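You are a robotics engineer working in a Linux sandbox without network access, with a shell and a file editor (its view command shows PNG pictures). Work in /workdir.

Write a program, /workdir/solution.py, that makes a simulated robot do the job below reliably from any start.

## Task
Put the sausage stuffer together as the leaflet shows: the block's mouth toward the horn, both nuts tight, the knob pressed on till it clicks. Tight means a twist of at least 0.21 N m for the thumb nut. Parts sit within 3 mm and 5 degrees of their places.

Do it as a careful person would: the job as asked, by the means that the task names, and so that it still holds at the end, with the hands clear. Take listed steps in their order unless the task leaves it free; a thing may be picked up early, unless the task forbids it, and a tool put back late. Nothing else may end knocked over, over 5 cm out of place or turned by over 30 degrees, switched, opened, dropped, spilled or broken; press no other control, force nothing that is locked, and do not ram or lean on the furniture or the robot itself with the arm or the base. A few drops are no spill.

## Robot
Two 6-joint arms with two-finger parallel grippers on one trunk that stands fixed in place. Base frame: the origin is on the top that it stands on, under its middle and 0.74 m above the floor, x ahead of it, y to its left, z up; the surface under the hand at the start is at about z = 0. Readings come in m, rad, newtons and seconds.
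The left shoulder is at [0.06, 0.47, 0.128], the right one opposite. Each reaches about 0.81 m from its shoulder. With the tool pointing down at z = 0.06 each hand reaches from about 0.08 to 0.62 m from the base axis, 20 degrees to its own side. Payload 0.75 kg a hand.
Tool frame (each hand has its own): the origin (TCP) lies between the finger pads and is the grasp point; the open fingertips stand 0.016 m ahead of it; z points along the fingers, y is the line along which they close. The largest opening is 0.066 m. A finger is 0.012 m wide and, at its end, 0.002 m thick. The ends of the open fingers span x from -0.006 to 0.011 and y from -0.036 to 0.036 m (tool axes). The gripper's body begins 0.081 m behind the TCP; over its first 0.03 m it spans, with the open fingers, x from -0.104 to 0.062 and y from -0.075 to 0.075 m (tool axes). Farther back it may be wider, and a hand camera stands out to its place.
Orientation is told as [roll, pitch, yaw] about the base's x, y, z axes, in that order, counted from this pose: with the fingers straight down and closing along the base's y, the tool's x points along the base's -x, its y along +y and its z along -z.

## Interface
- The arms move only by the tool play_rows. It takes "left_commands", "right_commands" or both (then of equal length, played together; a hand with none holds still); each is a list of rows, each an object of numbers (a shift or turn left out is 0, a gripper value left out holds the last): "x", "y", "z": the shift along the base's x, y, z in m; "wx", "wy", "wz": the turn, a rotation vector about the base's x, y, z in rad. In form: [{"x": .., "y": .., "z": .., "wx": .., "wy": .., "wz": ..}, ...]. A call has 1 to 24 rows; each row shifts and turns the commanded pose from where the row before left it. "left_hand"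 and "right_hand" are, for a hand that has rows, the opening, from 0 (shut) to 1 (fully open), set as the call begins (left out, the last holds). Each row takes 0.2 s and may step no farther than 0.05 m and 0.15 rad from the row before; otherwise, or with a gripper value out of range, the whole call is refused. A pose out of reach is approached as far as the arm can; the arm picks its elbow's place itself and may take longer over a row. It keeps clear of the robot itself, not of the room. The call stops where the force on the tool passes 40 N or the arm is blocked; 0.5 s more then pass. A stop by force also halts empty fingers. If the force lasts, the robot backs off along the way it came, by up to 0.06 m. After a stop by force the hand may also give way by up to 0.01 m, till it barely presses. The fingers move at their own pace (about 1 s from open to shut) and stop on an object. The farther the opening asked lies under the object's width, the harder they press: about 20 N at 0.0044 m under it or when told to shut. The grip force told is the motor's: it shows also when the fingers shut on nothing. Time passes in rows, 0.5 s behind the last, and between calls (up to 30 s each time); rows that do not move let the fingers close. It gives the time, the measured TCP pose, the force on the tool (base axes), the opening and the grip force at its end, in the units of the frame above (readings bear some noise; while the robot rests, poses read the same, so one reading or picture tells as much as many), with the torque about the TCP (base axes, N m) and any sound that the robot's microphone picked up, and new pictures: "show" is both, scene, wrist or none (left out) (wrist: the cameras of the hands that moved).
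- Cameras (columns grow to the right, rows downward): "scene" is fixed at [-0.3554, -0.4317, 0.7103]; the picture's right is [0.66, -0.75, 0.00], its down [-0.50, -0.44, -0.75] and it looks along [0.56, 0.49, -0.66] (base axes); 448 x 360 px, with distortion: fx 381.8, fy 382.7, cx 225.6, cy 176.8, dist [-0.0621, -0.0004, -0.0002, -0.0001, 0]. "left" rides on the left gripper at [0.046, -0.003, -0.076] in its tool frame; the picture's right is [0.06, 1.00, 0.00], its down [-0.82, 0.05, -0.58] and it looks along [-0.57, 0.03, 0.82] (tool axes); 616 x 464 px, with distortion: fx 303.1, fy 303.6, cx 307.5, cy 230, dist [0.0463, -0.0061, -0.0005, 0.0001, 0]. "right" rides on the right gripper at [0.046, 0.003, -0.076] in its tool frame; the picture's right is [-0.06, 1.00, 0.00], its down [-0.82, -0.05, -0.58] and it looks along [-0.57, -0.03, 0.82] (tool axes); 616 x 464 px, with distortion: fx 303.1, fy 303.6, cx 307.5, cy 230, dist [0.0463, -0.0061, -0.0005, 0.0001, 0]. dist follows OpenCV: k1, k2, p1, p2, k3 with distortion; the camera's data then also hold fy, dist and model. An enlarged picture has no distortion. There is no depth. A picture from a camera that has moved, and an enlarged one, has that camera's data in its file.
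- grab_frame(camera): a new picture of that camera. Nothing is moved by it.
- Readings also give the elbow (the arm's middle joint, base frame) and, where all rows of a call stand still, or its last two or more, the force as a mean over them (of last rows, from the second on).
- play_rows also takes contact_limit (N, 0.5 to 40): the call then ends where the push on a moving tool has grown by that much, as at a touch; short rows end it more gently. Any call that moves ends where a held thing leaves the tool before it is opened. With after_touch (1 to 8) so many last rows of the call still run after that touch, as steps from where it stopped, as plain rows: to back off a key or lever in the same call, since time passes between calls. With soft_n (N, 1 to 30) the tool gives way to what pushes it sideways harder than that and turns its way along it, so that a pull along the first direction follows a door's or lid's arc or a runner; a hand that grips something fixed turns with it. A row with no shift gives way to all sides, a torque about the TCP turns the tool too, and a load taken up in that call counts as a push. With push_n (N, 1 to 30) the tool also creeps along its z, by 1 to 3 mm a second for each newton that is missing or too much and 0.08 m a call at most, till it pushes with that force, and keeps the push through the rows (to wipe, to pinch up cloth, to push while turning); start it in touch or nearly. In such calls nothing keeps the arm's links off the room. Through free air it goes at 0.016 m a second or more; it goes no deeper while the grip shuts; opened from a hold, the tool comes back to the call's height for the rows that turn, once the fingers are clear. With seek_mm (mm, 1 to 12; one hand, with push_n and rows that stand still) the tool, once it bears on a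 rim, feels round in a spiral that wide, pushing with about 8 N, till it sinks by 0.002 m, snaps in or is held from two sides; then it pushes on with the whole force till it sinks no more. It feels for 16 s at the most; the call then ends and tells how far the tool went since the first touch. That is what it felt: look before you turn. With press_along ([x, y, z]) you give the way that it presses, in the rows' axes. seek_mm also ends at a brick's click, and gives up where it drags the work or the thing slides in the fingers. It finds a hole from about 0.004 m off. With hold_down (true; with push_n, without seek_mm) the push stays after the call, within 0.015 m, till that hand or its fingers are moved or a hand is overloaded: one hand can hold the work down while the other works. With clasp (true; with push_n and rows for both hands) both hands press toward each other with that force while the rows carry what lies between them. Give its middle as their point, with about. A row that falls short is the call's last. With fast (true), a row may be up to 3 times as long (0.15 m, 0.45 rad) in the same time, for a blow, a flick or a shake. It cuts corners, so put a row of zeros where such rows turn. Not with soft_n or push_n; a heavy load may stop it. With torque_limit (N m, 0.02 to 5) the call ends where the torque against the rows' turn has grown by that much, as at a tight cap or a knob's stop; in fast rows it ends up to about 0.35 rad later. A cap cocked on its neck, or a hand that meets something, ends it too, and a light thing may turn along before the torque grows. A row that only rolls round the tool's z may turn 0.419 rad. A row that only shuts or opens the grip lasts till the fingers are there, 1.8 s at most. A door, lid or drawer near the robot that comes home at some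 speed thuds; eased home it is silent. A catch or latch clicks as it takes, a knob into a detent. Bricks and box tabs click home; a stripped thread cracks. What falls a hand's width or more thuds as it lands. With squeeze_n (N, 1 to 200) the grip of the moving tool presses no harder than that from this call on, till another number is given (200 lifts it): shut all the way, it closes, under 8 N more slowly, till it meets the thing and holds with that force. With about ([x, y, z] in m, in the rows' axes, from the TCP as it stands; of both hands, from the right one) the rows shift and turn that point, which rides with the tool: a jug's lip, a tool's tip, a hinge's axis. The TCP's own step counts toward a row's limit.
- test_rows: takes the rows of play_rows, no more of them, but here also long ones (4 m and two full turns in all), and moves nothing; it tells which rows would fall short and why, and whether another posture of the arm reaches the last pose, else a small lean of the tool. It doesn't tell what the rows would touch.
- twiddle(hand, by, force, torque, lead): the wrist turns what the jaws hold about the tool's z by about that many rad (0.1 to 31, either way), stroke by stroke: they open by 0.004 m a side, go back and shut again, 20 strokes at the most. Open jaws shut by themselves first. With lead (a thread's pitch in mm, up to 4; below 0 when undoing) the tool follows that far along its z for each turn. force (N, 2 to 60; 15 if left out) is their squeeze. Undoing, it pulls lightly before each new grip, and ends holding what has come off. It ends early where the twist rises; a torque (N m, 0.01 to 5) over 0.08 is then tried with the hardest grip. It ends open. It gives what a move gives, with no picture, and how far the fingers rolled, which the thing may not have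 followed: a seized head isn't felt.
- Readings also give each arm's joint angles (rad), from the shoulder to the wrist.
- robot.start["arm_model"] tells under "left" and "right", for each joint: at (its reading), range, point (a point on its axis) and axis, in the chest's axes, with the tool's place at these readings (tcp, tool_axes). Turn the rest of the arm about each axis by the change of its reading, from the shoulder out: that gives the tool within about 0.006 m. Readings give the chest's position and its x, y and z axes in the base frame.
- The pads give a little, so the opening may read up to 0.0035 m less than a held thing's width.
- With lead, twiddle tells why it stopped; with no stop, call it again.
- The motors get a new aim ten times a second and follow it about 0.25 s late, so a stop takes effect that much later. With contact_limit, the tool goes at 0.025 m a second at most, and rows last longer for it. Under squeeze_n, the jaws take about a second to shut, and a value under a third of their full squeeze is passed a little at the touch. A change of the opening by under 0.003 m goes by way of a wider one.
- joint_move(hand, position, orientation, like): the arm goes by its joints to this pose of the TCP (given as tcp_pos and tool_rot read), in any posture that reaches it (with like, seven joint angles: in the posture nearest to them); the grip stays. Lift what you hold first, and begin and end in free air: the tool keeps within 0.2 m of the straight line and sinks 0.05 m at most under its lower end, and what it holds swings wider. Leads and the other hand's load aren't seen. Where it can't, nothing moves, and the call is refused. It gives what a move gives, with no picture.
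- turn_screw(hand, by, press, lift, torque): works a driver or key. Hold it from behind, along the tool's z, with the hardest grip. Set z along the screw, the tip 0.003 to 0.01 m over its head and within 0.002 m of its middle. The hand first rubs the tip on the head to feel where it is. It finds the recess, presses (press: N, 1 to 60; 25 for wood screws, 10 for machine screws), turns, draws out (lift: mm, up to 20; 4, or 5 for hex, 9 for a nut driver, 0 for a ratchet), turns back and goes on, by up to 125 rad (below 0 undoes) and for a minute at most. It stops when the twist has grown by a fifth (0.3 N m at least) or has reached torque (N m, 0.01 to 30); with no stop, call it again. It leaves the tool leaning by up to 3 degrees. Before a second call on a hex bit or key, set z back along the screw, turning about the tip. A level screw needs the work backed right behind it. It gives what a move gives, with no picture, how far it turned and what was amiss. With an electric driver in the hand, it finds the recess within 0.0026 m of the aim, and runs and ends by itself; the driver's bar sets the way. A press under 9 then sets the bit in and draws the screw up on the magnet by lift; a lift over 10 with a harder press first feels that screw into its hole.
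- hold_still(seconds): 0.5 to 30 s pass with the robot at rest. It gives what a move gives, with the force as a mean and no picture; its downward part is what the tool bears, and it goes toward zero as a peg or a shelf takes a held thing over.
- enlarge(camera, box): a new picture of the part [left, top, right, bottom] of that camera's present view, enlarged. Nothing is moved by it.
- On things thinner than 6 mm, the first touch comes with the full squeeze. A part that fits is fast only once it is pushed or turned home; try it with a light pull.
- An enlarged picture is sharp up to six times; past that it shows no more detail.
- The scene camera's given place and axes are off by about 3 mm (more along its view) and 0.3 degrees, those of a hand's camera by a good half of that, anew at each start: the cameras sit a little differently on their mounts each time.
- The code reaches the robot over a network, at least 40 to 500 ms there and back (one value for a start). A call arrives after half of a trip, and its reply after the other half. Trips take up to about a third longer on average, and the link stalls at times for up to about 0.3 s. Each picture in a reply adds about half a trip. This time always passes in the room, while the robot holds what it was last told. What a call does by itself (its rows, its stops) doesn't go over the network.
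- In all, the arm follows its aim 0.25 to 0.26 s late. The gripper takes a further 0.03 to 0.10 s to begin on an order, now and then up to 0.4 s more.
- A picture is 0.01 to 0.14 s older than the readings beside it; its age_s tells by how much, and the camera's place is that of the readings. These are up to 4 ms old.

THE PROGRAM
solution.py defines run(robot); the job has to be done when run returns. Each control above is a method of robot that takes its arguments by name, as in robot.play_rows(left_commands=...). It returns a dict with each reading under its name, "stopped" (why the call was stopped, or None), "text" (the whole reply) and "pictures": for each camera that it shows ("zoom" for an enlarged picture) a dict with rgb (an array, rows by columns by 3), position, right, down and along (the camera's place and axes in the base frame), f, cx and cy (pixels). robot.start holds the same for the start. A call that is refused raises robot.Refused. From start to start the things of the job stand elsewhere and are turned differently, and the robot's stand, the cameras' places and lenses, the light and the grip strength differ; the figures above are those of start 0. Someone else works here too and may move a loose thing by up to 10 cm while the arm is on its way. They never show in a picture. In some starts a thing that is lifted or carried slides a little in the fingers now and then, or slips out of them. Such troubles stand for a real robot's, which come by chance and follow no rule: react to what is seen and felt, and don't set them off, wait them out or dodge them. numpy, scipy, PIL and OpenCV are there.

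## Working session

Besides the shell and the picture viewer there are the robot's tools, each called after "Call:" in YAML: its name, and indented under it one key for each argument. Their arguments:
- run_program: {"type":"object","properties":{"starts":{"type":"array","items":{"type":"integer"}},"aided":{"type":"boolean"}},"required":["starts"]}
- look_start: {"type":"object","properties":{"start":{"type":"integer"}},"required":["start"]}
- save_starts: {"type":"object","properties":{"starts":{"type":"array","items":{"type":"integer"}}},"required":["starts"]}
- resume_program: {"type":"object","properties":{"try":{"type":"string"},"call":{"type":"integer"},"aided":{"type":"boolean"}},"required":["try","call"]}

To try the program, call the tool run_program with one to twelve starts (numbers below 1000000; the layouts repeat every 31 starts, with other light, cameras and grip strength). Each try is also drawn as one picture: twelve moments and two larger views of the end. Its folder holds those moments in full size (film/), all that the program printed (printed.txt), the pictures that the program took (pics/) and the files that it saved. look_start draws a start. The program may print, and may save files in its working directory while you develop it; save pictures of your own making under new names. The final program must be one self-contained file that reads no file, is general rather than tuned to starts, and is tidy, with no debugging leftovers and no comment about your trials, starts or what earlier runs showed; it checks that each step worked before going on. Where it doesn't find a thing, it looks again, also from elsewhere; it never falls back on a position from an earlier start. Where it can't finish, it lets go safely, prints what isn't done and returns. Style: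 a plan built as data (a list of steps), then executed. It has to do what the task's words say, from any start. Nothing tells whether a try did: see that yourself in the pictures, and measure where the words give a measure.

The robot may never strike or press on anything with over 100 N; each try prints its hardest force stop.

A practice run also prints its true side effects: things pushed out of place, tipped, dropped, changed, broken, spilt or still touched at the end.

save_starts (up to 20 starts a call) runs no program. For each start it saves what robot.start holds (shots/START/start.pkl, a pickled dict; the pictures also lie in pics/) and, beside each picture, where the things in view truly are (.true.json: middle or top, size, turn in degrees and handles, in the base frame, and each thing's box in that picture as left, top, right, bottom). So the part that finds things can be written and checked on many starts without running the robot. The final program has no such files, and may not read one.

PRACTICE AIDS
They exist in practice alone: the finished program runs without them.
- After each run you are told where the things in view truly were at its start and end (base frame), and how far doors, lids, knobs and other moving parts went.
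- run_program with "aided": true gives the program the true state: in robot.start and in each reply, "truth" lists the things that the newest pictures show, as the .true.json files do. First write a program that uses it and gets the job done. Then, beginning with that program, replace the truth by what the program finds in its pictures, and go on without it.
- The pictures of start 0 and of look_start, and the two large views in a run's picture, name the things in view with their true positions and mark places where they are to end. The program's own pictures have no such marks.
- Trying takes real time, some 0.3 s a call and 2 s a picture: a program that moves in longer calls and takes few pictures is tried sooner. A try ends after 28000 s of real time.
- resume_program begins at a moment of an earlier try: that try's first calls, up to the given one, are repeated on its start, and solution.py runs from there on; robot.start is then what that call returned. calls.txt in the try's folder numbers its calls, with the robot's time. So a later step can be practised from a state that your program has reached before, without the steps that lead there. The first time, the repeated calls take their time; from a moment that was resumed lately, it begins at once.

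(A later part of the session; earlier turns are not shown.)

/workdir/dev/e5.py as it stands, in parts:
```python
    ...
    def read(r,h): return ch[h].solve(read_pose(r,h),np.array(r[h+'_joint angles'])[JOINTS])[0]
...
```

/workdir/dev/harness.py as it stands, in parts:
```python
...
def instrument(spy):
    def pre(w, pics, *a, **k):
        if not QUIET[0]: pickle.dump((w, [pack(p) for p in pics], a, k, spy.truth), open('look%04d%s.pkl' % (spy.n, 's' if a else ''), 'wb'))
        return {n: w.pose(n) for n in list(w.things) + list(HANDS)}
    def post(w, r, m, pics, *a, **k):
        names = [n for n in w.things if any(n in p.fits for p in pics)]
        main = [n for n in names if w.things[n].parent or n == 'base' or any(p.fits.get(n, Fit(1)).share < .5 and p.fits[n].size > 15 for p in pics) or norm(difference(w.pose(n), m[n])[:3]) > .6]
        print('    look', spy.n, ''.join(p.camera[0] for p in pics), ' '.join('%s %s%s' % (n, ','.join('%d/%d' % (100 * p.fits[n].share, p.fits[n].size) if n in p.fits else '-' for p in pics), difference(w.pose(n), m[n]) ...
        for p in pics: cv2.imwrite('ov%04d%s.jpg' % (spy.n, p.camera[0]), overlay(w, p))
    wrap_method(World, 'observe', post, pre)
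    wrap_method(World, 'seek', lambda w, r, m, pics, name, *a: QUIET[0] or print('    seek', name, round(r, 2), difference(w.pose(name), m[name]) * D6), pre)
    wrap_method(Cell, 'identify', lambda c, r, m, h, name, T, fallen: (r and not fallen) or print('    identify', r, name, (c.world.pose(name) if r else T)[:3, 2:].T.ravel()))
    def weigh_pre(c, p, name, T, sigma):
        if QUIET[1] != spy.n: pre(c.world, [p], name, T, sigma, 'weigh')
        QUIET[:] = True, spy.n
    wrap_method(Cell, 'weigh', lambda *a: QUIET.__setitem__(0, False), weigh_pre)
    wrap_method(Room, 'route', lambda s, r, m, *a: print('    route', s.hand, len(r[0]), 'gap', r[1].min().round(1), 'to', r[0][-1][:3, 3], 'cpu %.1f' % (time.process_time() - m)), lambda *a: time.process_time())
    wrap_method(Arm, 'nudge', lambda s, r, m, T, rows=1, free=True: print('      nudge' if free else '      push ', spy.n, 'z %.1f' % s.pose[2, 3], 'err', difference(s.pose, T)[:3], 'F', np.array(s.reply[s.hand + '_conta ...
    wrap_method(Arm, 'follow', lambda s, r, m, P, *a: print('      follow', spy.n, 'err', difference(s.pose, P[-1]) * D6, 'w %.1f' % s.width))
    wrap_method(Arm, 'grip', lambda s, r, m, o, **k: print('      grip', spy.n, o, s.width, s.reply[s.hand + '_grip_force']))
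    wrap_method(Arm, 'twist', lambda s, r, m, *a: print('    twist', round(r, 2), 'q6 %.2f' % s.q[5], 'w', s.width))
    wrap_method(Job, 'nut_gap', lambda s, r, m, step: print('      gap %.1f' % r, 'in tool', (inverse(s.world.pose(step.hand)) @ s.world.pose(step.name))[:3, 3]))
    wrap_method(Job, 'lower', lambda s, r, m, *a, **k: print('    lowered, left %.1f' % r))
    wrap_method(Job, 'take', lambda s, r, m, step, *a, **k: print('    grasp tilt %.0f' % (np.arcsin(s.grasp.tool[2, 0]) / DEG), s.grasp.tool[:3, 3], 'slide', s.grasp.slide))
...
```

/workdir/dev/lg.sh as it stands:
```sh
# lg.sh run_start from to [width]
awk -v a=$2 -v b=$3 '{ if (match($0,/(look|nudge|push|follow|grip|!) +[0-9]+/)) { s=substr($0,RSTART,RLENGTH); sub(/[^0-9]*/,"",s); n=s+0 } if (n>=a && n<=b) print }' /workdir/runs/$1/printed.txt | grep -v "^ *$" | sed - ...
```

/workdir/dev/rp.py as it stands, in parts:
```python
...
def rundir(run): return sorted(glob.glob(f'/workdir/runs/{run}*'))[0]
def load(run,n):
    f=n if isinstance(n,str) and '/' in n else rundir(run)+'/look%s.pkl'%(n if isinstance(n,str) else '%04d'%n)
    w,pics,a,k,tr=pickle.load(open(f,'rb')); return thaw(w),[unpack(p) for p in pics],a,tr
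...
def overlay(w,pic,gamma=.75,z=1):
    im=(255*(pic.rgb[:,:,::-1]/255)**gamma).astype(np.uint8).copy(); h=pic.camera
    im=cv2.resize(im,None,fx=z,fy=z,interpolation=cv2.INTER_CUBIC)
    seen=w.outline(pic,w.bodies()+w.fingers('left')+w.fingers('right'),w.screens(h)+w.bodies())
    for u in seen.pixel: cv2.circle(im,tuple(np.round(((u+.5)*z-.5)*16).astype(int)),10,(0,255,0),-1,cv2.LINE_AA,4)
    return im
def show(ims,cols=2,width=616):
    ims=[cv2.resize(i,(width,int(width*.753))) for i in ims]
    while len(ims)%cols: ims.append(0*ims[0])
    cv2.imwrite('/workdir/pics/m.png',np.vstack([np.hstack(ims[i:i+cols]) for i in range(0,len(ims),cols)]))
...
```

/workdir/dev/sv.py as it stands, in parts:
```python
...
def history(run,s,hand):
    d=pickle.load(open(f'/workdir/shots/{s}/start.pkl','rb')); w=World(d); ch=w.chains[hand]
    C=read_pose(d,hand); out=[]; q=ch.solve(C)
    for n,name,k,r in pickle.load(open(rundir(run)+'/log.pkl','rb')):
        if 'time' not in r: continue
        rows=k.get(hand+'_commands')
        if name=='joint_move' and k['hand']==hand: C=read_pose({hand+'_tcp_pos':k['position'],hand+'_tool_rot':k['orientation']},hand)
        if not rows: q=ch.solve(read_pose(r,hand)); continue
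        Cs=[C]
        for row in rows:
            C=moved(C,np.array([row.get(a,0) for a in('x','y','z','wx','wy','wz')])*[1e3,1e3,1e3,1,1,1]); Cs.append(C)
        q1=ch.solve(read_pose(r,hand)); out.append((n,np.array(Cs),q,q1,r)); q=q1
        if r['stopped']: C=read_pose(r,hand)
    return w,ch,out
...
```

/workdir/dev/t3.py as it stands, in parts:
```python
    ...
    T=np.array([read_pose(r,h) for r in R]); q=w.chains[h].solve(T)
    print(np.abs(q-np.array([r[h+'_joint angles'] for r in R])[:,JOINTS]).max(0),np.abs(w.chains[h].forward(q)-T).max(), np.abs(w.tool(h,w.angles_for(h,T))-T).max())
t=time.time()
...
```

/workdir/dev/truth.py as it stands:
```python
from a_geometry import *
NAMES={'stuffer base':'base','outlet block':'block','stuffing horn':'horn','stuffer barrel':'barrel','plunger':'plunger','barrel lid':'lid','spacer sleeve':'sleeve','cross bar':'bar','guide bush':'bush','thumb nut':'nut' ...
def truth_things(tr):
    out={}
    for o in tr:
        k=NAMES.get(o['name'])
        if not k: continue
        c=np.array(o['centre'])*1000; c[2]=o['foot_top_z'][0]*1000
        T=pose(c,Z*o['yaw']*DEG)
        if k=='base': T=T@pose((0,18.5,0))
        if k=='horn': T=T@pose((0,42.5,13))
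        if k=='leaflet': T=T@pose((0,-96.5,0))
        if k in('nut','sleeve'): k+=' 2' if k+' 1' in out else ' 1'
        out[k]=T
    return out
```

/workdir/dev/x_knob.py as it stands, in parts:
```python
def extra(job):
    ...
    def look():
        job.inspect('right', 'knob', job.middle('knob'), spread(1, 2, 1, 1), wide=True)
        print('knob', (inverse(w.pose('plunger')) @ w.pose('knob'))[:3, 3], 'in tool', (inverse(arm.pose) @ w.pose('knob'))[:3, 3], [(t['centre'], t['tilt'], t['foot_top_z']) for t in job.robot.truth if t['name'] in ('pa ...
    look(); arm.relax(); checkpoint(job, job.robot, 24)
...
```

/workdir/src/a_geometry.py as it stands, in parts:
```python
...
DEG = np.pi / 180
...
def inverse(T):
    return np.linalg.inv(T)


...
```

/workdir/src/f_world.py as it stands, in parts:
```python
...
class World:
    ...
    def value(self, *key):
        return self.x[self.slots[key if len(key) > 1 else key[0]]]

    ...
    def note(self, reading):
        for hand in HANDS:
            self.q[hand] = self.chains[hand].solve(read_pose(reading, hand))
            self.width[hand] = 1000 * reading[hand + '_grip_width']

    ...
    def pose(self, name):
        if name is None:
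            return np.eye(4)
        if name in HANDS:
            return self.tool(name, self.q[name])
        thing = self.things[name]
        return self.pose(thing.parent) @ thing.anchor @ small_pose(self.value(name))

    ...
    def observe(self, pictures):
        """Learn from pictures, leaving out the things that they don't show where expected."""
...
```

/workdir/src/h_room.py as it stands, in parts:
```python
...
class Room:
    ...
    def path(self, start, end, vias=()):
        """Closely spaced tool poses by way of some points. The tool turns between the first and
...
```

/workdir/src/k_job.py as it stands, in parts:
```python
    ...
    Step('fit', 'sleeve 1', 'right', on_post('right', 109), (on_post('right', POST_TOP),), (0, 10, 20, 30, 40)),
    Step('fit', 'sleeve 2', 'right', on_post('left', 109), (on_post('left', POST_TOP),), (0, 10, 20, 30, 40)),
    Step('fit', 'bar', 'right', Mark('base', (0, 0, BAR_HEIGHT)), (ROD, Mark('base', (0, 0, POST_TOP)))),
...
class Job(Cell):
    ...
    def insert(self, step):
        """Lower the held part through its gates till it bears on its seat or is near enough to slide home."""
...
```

```bash
cd /workdir; python3 - <<'EOF'
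import sys; sys.path.insert(0,'dev')
from rp import *
w,p,a,tr=load('018_start1',275); w.observe(p); print((inverse(w.pose('base'))@w.pose('sleeve 2'))[:3,3],[ (t['centre'],t['foot_top_z']) for t in tr if 'sleeve' in t['name']])
ims=[overlay(w,q) for q in p]
def L(run,a,b,h):
  for n,name,k,r in pickle.load(open(rundir(run)+'/log.pkl','rb')):
    if a<=n<=b and 'time' in r: print(n,r['time'],r[h+'_tcp_pos'],r[h+'_tool_rot'],r[h+'_joint angles'],r[h+'_contact_force'],r[h+'_torque'],r[h+'_grip_width'])
L('018_start11',177,183,'left'); print(); L('018_start14',431,437,'right')
w,p,a,tr=load('018_start11',180); print(w.pose('left')[:3].round(2), w.value('left','offset')/DEG); ims.append(overlay(w,p[0]))
for s in (2,6,7,8,9,10,12,13,14,15):
    import re
    t=open(rundir('018_start%d'%s if s!=1 else '018_start1/')+'/printed.txt').read(); t=t[t.index('STEP 4'):]; n=int(re.search(r'grip (\d+) 0',t).group(1)); print(s,end=' ');L('018_start%d'%s,n,n,'left')
show(ims)
EOF
```

```text
[-63.7 -0.3 105.7] [([0.18, 0.082, 0.14], [0.11, 0.171]), ([0.224, -0.038, 0.14], [0.11, 0.171])]
177 338.6 [0.0694, 0.3249, 0.0812] [-0.053, -0.072, -0.757] [1.522, -0.707, 0.0, 2.67, -0.012, 1.091, 0.768] [0.9, -7.4, 1.3] [0.01, 0.09, 0.01] 0.0522
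179 341.5 [0.072, 0.3249, 0.0611] [-0.052, -0.073, -0.75] [1.503, -0.66, 0.0, 2.721, -0.012, 0.991, 0.756] [-0.9, -0.1, 5.7] [0.3, 0.04, 0.02] 0.0522
181 343.9 [0.0721, 0.3255, 0.0601] [-0.052, -0.073, -0.75] [1.503, -0.66, 0.0, 2.724, -0.012, 0.988, 0.756] [-0.1, -0.8, 5.6] [0.35, 0.0, -0.04] 0.0522
182 345.1 [0.0721, 0.3257, 0.0598] [-0.052, -0.072, -0.751] [1.503, -0.66, 0.0, 2.726, -0.012, 0.988, 0.756] [-1.1, -0.8, 4.9] [0.33, -0.02, -0.02] 0.0522
183 346.3 [0.0721, 0.3259, 0.0596] [-0.052, -0.072, -0.751] [1.503, -0.66, 0.0, 2.726, -0.012, 0.986, 0.756] [-1.0, -0.1, 5.4] [0.27, -0.01, 0.01] 0.0522

431 559.5 [0.1932, -0.0578, 0.2068] [-0.07, -0.03, -2.264] [1.223, 0.257, 0.0, 1.304, 0.077, 1.583, -2.794] [-1.2, -4.1, -4.3] [0.28, -0.19, -0.05] 0.0504
432 560.7 [0.1929, -0.0575, 0.2069] [-0.072, -0.03, -2.264] [1.223, 0.257, 0.0, 1.304, 0.077, 1.583, -2.794] [2.6, 6.5, 1.2] [-0.24, 0.24, 0.0] 0.0309
433 566.0 [0.1939, -0.0565, 0.2064] [0.068, 0.037, 0.67] [1.222, 0.257, 0.0, 1.306, 0.079, 1.576, 0.552] [0.5, 2.7, 0.2] [0.14, -0.09, 0.06] 0.0309
434 568.6 [0.1944, -0.0573, 0.2063] [-0.002, 0.077, -0.375] [1.22, 0.257, 0.0, 1.306, 0.077, 1.578, 1.595] [-2.5, -5.1, 0.1] [0.14, -0.16, -0.17] 0.0307
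435 569.4 [0.1944, -0.0572, 0.2063] [-0.002, 0.077, -0.37] [1.22, 0.257, 0.0, 1.306, 0.079, 1.578, 1.59] [-2.3, -5.3, 0.0] [0.21, -0.18, -0.14] 0.0307
436 570.4 [0.1944, -0.0573, 0.2064] [-0.002, 0.077, -0.356] [1.22, 0.257, 0.0, 1.306, 0.079, 1.58, 1.576] [-3.2, -7.4, -4.2] [0.29, -0.21, -0.06] 0.0499
437 573.1 [0.2267, -0.0668, 0.2032] [-0.054, -0.009, -2.349] [1.154, 0.257, 0.0, 1.316, 0.054, 1.557, -2.78] [8.7, -2.6, -4.5] [0.0, -0.24, -0.32] 0.0486
[[-0.7 0.7 0.1 82.4]
 [0.7 0.7 -0.1 326.3]
 [-0.1 0.0 -1.0 61.4]] [1.0 0.3 -0.6 -3.6 1.7 1.2]
2 174 322.6 [0.0856, 0.323, 0.042] [0.021, 0.009, -1.402] [1.426, -0.494, 0.0, 2.704, -0.024, 0.944, 0.038] [-2.6, 5.3, 0.1] [0.02, -0.02, -0.05] 0.0308
6 169 320.9 [0.081, 0.3318, 0.0411] [-0.014, 0.038, -1.304] [1.393, -0.508, 0.0, 2.716, 0.021, 0.972, 0.077] [-1.7, 3.8, 4.0] [-0.42, -0.02, -0.09] 0.0306
7 170 319.9 [0.0831, 0.321, 0.0406] [0.028, 0.01, -1.407] [1.452, -0.48, 0.0, 2.7, -0.033, 0.935, 0.065] [1.2, -6.5, 0.9] [0.33, -0.02, -0.03] 0.0307
8 297 476.4 [0.0893, 0.3261, 0.0408] [0.038, 0.02, -1.351] [1.422, -0.49, 0.0, 2.705, -0.047, 0.949, 0.098] [-0.3, -2.7, 1.9] [0.14, -0.16, -0.05] 0.0307
9 228 327.7 [0.0795, 0.3125, 0.0402] [0.047, -0.024, -1.602] [1.503, -0.48, 0.0, 2.702, -0.056, 0.892, -0.065] [-0.2, -5.6, 2.8] [0.43, -0.04, 0.07] 0.0286
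10 180 270.3 [0.0782, 0.3202, 0.0431] [-0.005, -0.005, -1.372] [1.443, -0.504, 0.0, 2.705, 0.005, 0.935, 0.068] [-1.1, 1.2, 0.0] [-0.34, -0.05, 0.01] 0.0307
12 190 291.9 [0.0939, 0.3236, 0.0423] [0.054, 0.017, -1.381] [1.414, -0.483, 0.0, 2.695, -0.065, 0.949, 0.07] [-0.1, -3.6, 0.3] [0.16, -0.01, -0.01] 0.0307
13 170 301.4 [0.0763, 0.3082, 0.0407] [-0.005, -0.11, -1.566] [1.45, -0.532, 0.0, 2.735, 0.023, 0.831, -0.131] [-1.2, 6.9, 2.6] [0.11, -0.02, 0.02] 0.0285
14 167 248.1 [0.0795, 0.315, 0.0422] [0.035, -0.022, -1.6] [1.487, -0.496, 0.0, 2.704, -0.04, 0.909, -0.089] [-0.3, -4.5, 0.5] [-0.19, -0.15, -0.05] 0.0286
15 175 320.2 [0.0792, 0.3235, 0.0407] [-0.004, 0.012, -1.526] [1.438, -0.496, 0.0, 2.709, 0.003, 0.941, -0.091] [-0.1, -2.2, 0.3] [0.1, 0.04, 0.06] 0.0286
```

View /workdir/pics/m.png

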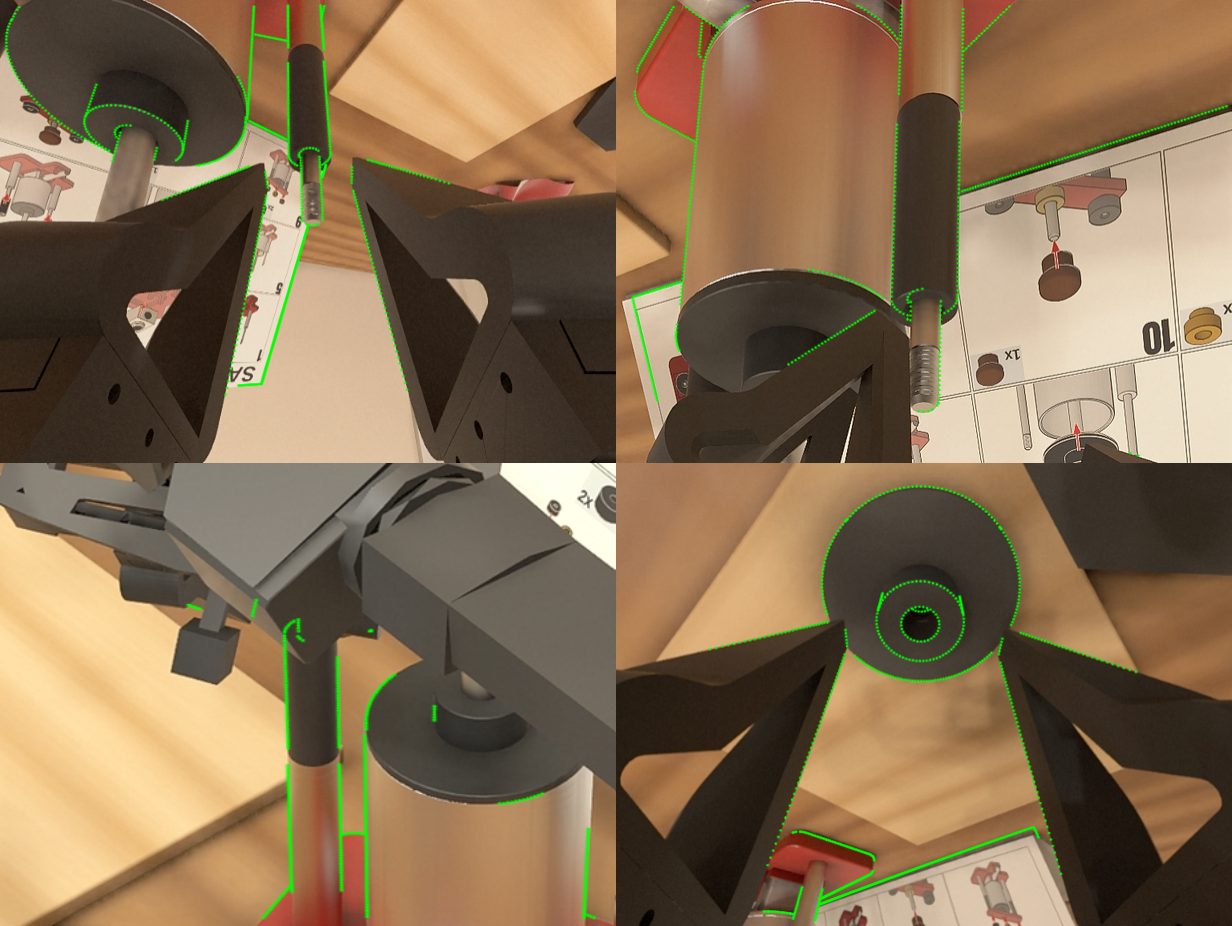

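```bash
cd /workdir; wc -l src/*.py dev/harness.py; cat src/k_job.py
```

```text
    86 src/a_geometry.py
   201 src/b_shape.py
   197 src/c_parts.py
    88 src/d_picture.py
    65 src/e_chain.py
   373 src/f_world.py
   159 src/g_search.py
   195 src/h_room.py
   159 src/i_arm.py
   193 src/j_cell.py
   287 src/k_job.py
    98 dev/harness.py
  2101 total
from j_cell import *
# ---------------------------------------------------------------------------------------------
# The plan
# ---------------------------------------------------------------------------------------------


class Mark(NamedTuple):
    """A place for a part's frame, as a point in the frame of another thing."""
    on: str
    point: tuple


class Step(NamedTuple):
    """A part goes down to its seat through gates: places where it must be true to enter."""
    action: str
    name: str
    hand: str
    seat: Mark
    gates: tuple = ()
    slides: tuple = (0,)


ROD = Mark('plunger', (0, 0, ROD_TOP))
BAR_HEIGHT, THREAD_START = 169.5, 189.3


def on_post(hand, z):
    return Mark('base', (POST if hand == 'right' else -POST, 0, z))


PLAN = [
    Step('fit', 'block', 'left', Mark('base', (0, 0, 16)), (Mark('base', (0, 0, 42)), Mark('base', (0, 0, 23)))),
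    Step('fit', 'horn', 'right', Mark('base', (0, -24, 34)), (Mark('base', (0, -25, 63)), Mark('base', (0, -24, 51)))),
    Step('fit', 'barrel', 'left', Mark('block', (0, 0, 33.7)), (Mark('block', (0, 0, 42)),)),
    Step('fit', 'plunger', 'left', Mark('barrel', (0, 0, 8)), (Mark('barrel', (0, 0, 100)),)),
    Step('fit', 'lid', 'left', Mark('barrel', (0, 0, 94)), (ROD, Mark('barrel', (0, 0, 100)))),
    Step('fit', 'sleeve 1', 'right', on_post('right', 109), (on_post('right', POST_TOP),), (0, 10, 20, 30, 40)),
    Step('fit', 'sleeve 2', 'right', on_post('left', 109), (on_post('left', POST_TOP),), (0, 10, 20, 30, 40)),
    Step('fit', 'bar', 'right', Mark('base', (0, 0, BAR_HEIGHT)), (ROD, Mark('base', (0, 0, POST_TOP)))),
    Step('fit', 'bush', 'right', Mark('bar', (0, 0, 1)), (ROD, Mark('bar', (0, 0, 12)))),
    Step('fit', 'nut 1', 'right', on_post('right', THREAD_START), (on_post('right', POST_TOP),)),
    Step('tighten', 'nut 1', 'right', on_post('right', BAR_HEIGHT + 12)),
    Step('fit', 'nut 2', 'right', on_post('left', THREAD_START), (on_post('left', POST_TOP),)),
    Step('tighten', 'nut 2', 'left', on_post('left', BAR_HEIGHT + 12)),
    Step('press', 'knob', 'right', Mark('plunger', (0, 0, ROD_TOP - 16)), (ROD,)),
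]

# ---------------------------------------------------------------------------------------------
# Doing it
# ---------------------------------------------------------------------------------------------


class Job(Cell):
    HOVER = 12
    STROKE, PITCH = 2.8, 1.25
    TWIST, ENOUGH_TWIST = .36, .28

    def __init__(self, robot):
        super().__init__(robot)
        self.grasp = None

    def place(self, mark, spin=0.):
        """The pose of a part at a mark: upright, and turned by spin from the base's heading."""
        T = self.world.pose('base') @ turned(Z, spin)
        T[:3, 3] = apply(self.world.pose(mark.on), mark.point)
        return T

    def watch(self, hand):
        """Park a hand so that it sees the stuffer from another side than the scene camera does."""
        if self.watching != hand:
            target = apply(self.world.pose('base'), 150 * Z)
            scene = bearing(target - self.world.scene[:3, 3]) - self.outward(hand, target)
            side = self.world.chains[hand].side
            azimuth = min((-35, 35), key=lambda angle: abs(np.cos(side * angle * DEG - scene)))
            self.view(hand, target, 290, azimuth, 60, 0)
            self.world.observe([self.shoot(hand)])
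            self.watching = hand

    def confirm(self, hand, name, doubt):
        """Take a fresh look at a thing, which somebody may have moved."""
        world, picture = self.world, self.shoot(hand)
        before = world.x.copy(), world.P.copy()
        world.seek([picture], name, spread(doubt, .4, .2, doubt), self.world.middle(name))
        world.observe([picture])
        if picture.fits.get(name, Fit()).share < .45:
            world.x, world.P = before
            world.lose(name)
            raise Trouble(f'the {name} is no longer where it was')

    def take(self, step):
        world, arm, name = self.world, self.arms[step.hand], step.name
        grip = GRIPS[world.things[name].kind]
        seat = self.place(step.seat)
        height = self.place(step.gates[0])[2, 3] + self.HOVER - seat[2, 3]
        world.floor = np.clip(lowest(world.things[name].shape, world.pose(name)), 0, BOARD)
        self.grasp = grasp = choose_grasp(world, step.hand, name, seat, height, step.slides)
        arm.travel(backed(world.pose(name) @ grasp.tool, 40), grip.opening)
        self.confirm(step.hand, name, 2)
        arm.slide(world.pose(name) @ grasp.tool)
        self.confirm(step.hand, name, .7)
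        arm.settle(world.pose(name) @ grasp.tool, tolerance=.8, tries=3)
        T = world.pose(name)
        arm.grip(0)
        world.things[name].least_width = max(grip.width - 6, .3 * grip.width)
        if not world.things[name].least_width < arm.width < grip.width + 3:
            raise Trouble(f'the fingers missed the {name}')
        world.put(name, T, spread(.8, .5, 1, 1), step.hand)
        arm.slide(lifted(arm.pose, 24), 8)
        picture = self.shoot(step.hand)
        world.seek([picture], name, spread(1.5, 1.5, 3, 2), arm.pose[:3, 3])
        world.observe([picture])

    def inspect(self, hand, name, point, sigma, wide=False):
        """Measure a part, and what is around a point, with all three cameras."""
        world = self.world
        pictures = [self.shoot(hand), self.shoot(OTHER[hand], point), self.shoot('scene', point)]
        for other, thing in world.things.items():
            if other == 'base' or thing.parent == 'base':
                world.loosen(other, spread(.3, .02, .5 if other == 'plunger' else .02, .1))
        if wide:
            world.seek(pictures, name, sigma, world.pose(hand)[:3, 3] if world.held(hand) else self.world.middle(name))
        else:
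            world.loosen(name, sigma)
        world.observe(pictures)
        fits = np.array([picture.fits.get(name, Fit()) for picture in pictures])
        return np.average(fits[:, 0], weights=np.minimum(fits[:, 1], 60) + 1e-6)

    def holding_at(self, hand, T):
        """The tool pose that brings what the hand holds to pose T."""
        return T @ inverse(self.world.pose(self.world.held(hand))) @ self.world.pose(hand)

    def hover(self, hand, T, tolerance=.6):
        arm = self.arms[hand]
        origin = apply(inverse(arm.pose), self.world.pose(self.world.held(hand))[:3, 3])
        arm.settle(self.holding_at(hand, T), origin, tolerance)

    def lower(self, hand, T, push=6):
        """Lower the held part toward pose T in short steps; gives how far above it came to rest."""
        def above():
            return self.world.pose(name)[2, 3] - T[2, 3]

        name, least = self.world.held(hand), 0
        while (height := above()) > 2:
            depth = max(min(height, 9), least)
            self.arms[hand].nudge(self.holding_at(hand, lifted(T, height - depth)), 2, free=False)
            stuck = above() > height - 1
            if stuck and depth >= push:
                break
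            least = depth + 3 if stuck else 0
        return above()

    def enter(self, step, gate):
        """Pass a gate. Where the part lands on the rim, try the likeliest place not yet tried."""
        world, hand, name = self.world, step.hand, step.name
        offsets = np.array(list(itertools.product(np.arange(-5, 5.1, .5), np.arange(-5, 5.1, .5), [0])))
        belief = np.exp(-.5 * (norm(offsets) / 1.2) ** 2) + .03 * np.exp(-.5 * (norm(offsets) / 3.5) ** 2)
        for attempt in range(9):
            if attempt % 3 == 2:
                self.hover(hand, lifted(self.place(gate, self.grasp.spin), 6), 2)
                self.inspect(hand, name, self.place(gate)[:3, 3], spread(1, 1, 2, 1), wide=True)
            T = self.place(gate, self.grasp.spin)
            trial = pose(offsets[belief.argmax()]) @ T
            self.hover(hand, lifted(trial, 3))
            if self.lower(hand, lifted(trial, -6)) < 3:
                return
            missed = (world.pose(name)[:3, 3] - T[:3, 3]) * [1, 1, 0]
            belief *= 1 - .8 * np.exp(-(norm(offsets - missed) / 1.5) ** 4)
        raise Trouble(f'the {name} does not go in')

    def bring(self, step):
        """Take a part, unless it is in the hand already, and hold it over its first gate."""
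        hand, name = step.hand, step.name
        self.watch(OTHER[hand])
        if not self.world.held(hand):
            self.take(step)
        self.check_base()
        gate = self.place(step.gates[0], self.grasp.spin)
        self.arms[hand].travel(self.holding_at(hand, lifted(gate, self.HOVER)))
        if all(self.inspect(hand, name, gate[:3, 3] + 15 * Z, scale * spread(2, 3, 3, 2), wide=True) < .5
               for scale in (1, 3)):
            raise Trouble(f'the {name} is not seen in the fingers')

    def insert(self, step):
        """Lower the held part through its gates till it bears on its seat or is near enough to slide home."""
        spin, slide = self.grasp.spin, self.grasp.slide
        for gate in step.gates:
            if gate != step.gates[0]:
                self.lower(step.hand, lifted(self.place(gate, spin), 4), 11)
            self.enter(step, gate)
        seat, beyond = lifted(self.place(step.seat, spin), slide), 0 if slide else 4
        for wiggle in (0 * X, X, -X, Y, -Y):
            left = self.lower(step.hand, pose(1.5 * wiggle - beyond * Z) @ seat, 6 + 5 * norm(wiggle)) - beyond
            if left < 2.5:
                return
        raise Trouble(f'the {step.name} sticks {left:.0f} mm above its seat')

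    def release(self, step):
        """Let go of a part, and see that it sits in its place."""
        world, name, arm = self.world, step.name, self.arms[step.hand]
        arm.relax()
        world.put(name, lifted(world.pose(name), -self.grasp.slide), spread(.5, .5, .5, .5), 'base')
        arm.grip(GRIPS[world.things[name].kind].width + 12)
        arm.slide(backed(arm.pose, 35))
        share = self.inspect(step.hand, name, world.middle(name), spread(1, 1, 1, 1), wide=True)
        error = difference(world.pose(name), self.place(step.seat, self.grasp.spin))
        if share < .4 or norm(error[:3]) > 3:
            raise Trouble(f'the {name} is not in its place')

    def fit(self, step):
        self.bring(step)
        self.insert(step)
        self.release(step)

    def press(self, step):
        """Fit a part and push on it, ever harder, till it clicks."""
        arm = self.arms[step.hand]
        self.bring(step)
        arm.heard = ''
        self.enter(step, step.gates[0])
        self.lower(step.hand, self.place(step.seat, self.grasp.spin))
        for depth in range(5, 30, 3):
            arm.nudge(lifted(arm.pose, -depth), 2, free=False)
            if 'snap' in arm.heard or 'click' in arm.heard:
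                return self.release(step)
        raise Trouble(f'the {step.name} does not click')

    def on_nut(self, step, roll):
        """The tool pose on a nut's axis with the wrist at a given roll."""
        q = self.world.angles_for(step.hand, pose(self.world.pose(step.name)[:3, 3] + 20 * Z) @ DOWN)
        return self.world.tool(step.hand, np.r_[q[:5], self.world.chains[step.hand].side * roll])

    def nut_gap(self, step):
        """Measure how far a nut stands above its seat."""
        if self.inspect(step.hand, step.name, self.world.middle(step.name), spread(.3, 1, 1, 1)) < .4:
            raise Trouble(f'the {step.name} is not seen on its post')
        return self.world.pose(step.name)[2, 3] - self.place(step.seat)[2, 3]

    def tighten(self, step):
        """Screw a nut down by strokes of the wrist, each from a new grip centred by eye."""
        world, name, arm = self.world, step.name, self.arms[step.hand]
        opening, snug = GRIPS['nut'].opening, False
        self.watch(OTHER[step.hand])
        arm.travel(lifted(self.on_nut(step, 0), 25), opening)
        self.nut_gap(step)
        arm.slide(self.on_nut(step, 0))
        for _ in range(16):
            arm.roll(-self.STROKE)
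            gap = self.nut_gap(step)
            arm.settle(self.on_nut(step, -self.STROKE), 12 * Z, .7)
            arm.relax()
            arm.grip(0)
            tight = snug and arm.twist(self.TWIST) > self.ENOUGH_TWIST
            snug = tight or not arm.roll(self.STROKE, .4 if gap > 2.5 else .14, torque_limit=.12)
            arm.relax()
            arm.grip(opening)
            if tight:
                break
            if not snug:
                world.put(name, lifted(world.pose(name), -self.PITCH * self.STROKE / np.pi), np.zeros(6), 'base')
        arm.slide(backed(arm.pose, 35))
        if not tight or self.nut_gap(step) > 2:
            raise Trouble(f'the {name} is not tight on the bar')

    def recover(self, step):
        """Get clear after a trouble, and find again what has gone missing."""
        world, arm, name = self.world, self.arms[step.hand], step.name
        arm.relax()
        if world.held(step.hand):
            over = self.place(step.gates[0])[:3, 3] + self.HOVER * Z - world.pose(name)[:3, 3]
            if norm(over[:2]) < 20:
                arm.slide(lifted(arm.pose, over[2]), 8)
        elif name in world.things:
            arm.grip(max(arm.width, GRIPS[world.things[name].kind].opening))
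            arm.slide(backed(arm.pose, 25))
        self.find()

    def finish(self):
        self.watch(OTHER[self.watching])

    def perform(self, step):
        for attempt in range(4):
            try:
                return getattr(self, step.action)(step)
            except Trouble as trouble:
                print(trouble)
                self.recover(step)
        raise Trouble(f'the {step.name} is not in its place')
```

```bash
cd /workdir; cat src/i_arm.py
```

```text
from h_room import *
# ---------------------------------------------------------------------------------------------
# Moving an arm whose joints are soft and stick
# ---------------------------------------------------------------------------------------------

FULLY_OPEN = 66.


class Arm:
    """Friction holds a joint until its aim leads it by some slack, which grows with its load; the
    load also lets it sag. What this leaves unexplained is learnt from each move as a bias."""
    SLACK = np.array([2.5, 3.65, 6.1, 2, 2.6, 1.6]) / 1000
    DRAG = np.array([0, 1.4, .15, 0, 1.4, 0]) / 1000
    SAG = np.array([0, 2.67, 2.5, 11.9, 7, 0]) / 1000

    def __init__(self, robot, world, hand):
        self.robot, self.world, self.hand, self.chain = robot, world, hand, world.chains[hand]
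        self.reply, self.heard, self.bias = robot.start, '', np.zeros(6)
        self.aim, self.aim_known = self.resting_aim(), False

    @property
    def q(self):
        return self.world.q[self.hand]

    @property
    def pose(self):
        return self.world.pose(self.hand)

    @property
    def width(self):
        return self.world.width[self.hand]

    def call(self, control, aim, **arguments):
        """Use a control that ends at an aim; tells whether it got there without being stopped."""
        self.reply = getattr(self.robot, control)(**arguments)
        self.world.note(self.reply)
        self.aim = self.resting_aim() if self.reply['stopped'] else aim
        self.aim_known &= not self.reply['stopped']
        self.heard += str(self.reply.get('heard', ''))
        name = self.world.held(self.hand)
        if name and self.width < self.world.things[name].least_width:
            self.world.lose(name, fallen=True)
            raise Trouble(f'the {name} has slipped out of the fingers')
        return not self.reply['stopped']

    def reset_aim(self):
        """Rows only shift the robot's aim. A small move by the joints sets it to a known pose."""
        T = lifted(self.chain.forward(self.aim), 4)
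        with contextlib.suppress(self.robot.Refused):
            if self.call('joint_move', self.chain.solve(T), hand=self.hand, position=(T[:3, 3] / 1000).tolist(),
                         orientation=Rotation.from_matrix((T @ DOWN)[:3, :3]).as_euler('xyz').tolist()):
                self.bias, self.aim_known = np.zeros(6), True

    def play(self, aims, opening=None, **options):
        """Send joint aims as rows; tells whether all were played."""
        if len(aims) > 24:
            return self.play(aims[:24], opening, **options) and self.play(aims[24:], opening, **options)
        poses = self.chain.forward(np.vstack([self.aim, *aims]))
        steps = [difference(b, a) / [1000, 1000, 1000, 1, 1, 1] for a, b in zip(poses, poses[1:])]
        options[self.hand + '_commands'] = [dict(zip(('x', 'y', 'z', 'wx', 'wy', 'wz'), step.tolist()))
                                            for step in steps]
        if opening is not None:
            options[self.hand + '_hand'] = min(1., opening / FULLY_OPEN)
        return self.call('play_rows', aims[-1], **options)

    def lead(self, q, way):
        """By how much the aim leads joints that come to q turning this way (-1 to 1)."""
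        load = self.world.load(self.hand, q)
        return way * (self.SLACK + self.DRAG * np.abs(load)) - self.SAG * load + self.bias

    def resting_aim(self):
        return self.q + self.lead(self.q, 0)

    def expected(self, aims):
        """Where the joints come to rest after these aims if nothing is in the way."""
        q = self.q
        for aim in aims:
            q = np.clip(q, aim - self.lead(aim, 1), aim - self.lead(aim, -1))
        return q

    def learn(self, expected):
        self.bias = .9 * (self.bias + .55 * (expected - self.q))

    def grip(self, opening, **options):
        self.play([self.aim], opening, **options)

    def relax(self):
        """Stop pushing on whatever the hand touches."""
        self.play([self.resting_aim()])

    def follow(self, poses, strides, opening=None):
        """Go along closely spaced poses, by at most the stride there, in mm, for each row."""
        q = self.world.angles_for(self.hand, poses)
        steps = np.array([difference(b, a) for a, b in zip(poses, poses[1:])])
        rows = np.r_[0, np.cumsum(np.max([norm(steps[:, :3]) / strides, norm(steps[:, 3:]) / .135,
                                          np.abs(np.diff(q, axis=0)).max(1) / .17], axis=0) + 1e-6)]
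        marks = np.linspace(0, max(rows[-1] - .35, .7 * rows[-1]), int(rows[-1] + .65) + 1)
        goals = np.transpose([np.interp(np.r_[marks, rows[-1]], rows, joint) for joint in q.T])
        aims, way = [], np.zeros(6)
        for goal, step in zip(goals[1:], np.diff(goals, axis=0)):
            way = np.clip(way + step / .002, -1, 1)
            self.bias = self.bias * np.exp(-.02 - .6 * norm(step))
            aims.append(goal + self.lead(goal, way))
        aims = self.within_reach(aims + aims[-1:])
        expected = self.expected(aims)
        if not self.play(aims, opening):
            raise Trouble(f'the {self.hand} hand was stopped: {self.reply["stopped"]}')
        self.learn(expected)

    def within_reach(self, aims):
        """The aims, with more put between wherever a step is too long for one row."""
        out = []
        for start, end in zip([self.aim] + aims, aims):
            step = difference(*self.chain.forward(np.array([end, start])))
            out += list(np.linspace(start, end, int(max(norm(step[:3]) / 48, norm(step[3:]) / .148)) + 2)[1:])
        return out

    def travel(self, T, opening=None):
        """Go to a tool pose by a route that keeps clear of everything."""
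        poses, gaps = Room(self.world, self.hand, max(self.width, opening or 0)).route(T)
        self.follow(poses, np.clip(1.6 * np.minimum(gaps[1:], gaps[:-1]), 9, 36), opening)

    def slide(self, T, stride=14, opening=None):
        """Go straight to a tool pose nearby."""
        shares = np.linspace(0, 1, 8)[:, None]
        self.follow(moved(self.pose, shares * difference(T, self.pose)), stride, opening)

    def nudge(self, T, rows=1, free=True):
        """One small step. Unless the way is known to be free, a step that falls far short is put
        down to a touch and teaches nothing."""
        goal, start = self.world.angles_for(self.hand, T), self.pose
        aim = goal + self.lead(goal, np.clip((goal - self.q) / .0015, -1, 1))
        expected = self.expected([aim])
        played = self.play(self.within_reach(list(np.linspace(self.aim, aim, rows + 1)[1:])))
        if played and (free or norm(difference(T, self.pose)[:3]) < .3 * norm(difference(T, start)[:3])):
            self.learn(expected)

    def settle(self, T, point=PAD, tolerance=.6, tries=5):
        """Nudge until a point, given in tool axes, is where it would be at the tool pose T."""
        for attempt in range(tries):
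            error = apply(T, point) - apply(self.pose, point)
            if (norm(error * [1, 1, .35]) < tolerance * (1 + .15 * attempt)
                    and norm(difference(T, self.pose)[3:]) < .012):
                break
            self.nudge(T)

    def roll(self, end, stride=.4, **options):
        """Turn the last joint alone to an angle about the tool's z; tells whether it got there."""
        aim = np.r_[self.aim[:5], self.chain.side * end]
        return self.play(np.linspace(self.aim, aim, int(norm(aim - self.aim) / stride) + 2)[1:], **options)

    def twist(self, wanted):
        """Roll on by small steps till the torque is as wanted or stops rising; gives the highest."""
        torques = []
        while len(torques) - np.argmax([0, *torques]) < 4 and max([0, *torques]) < wanted:
            aim = self.aim + np.r_[np.zeros(5), .05 * self.chain.side]
            self.play([aim] * 5)
            torques.append(-self.chain.forward(self.q)[:3, 2] @ self.reply[self.hand + '_torque'])
        return max(torques)
```

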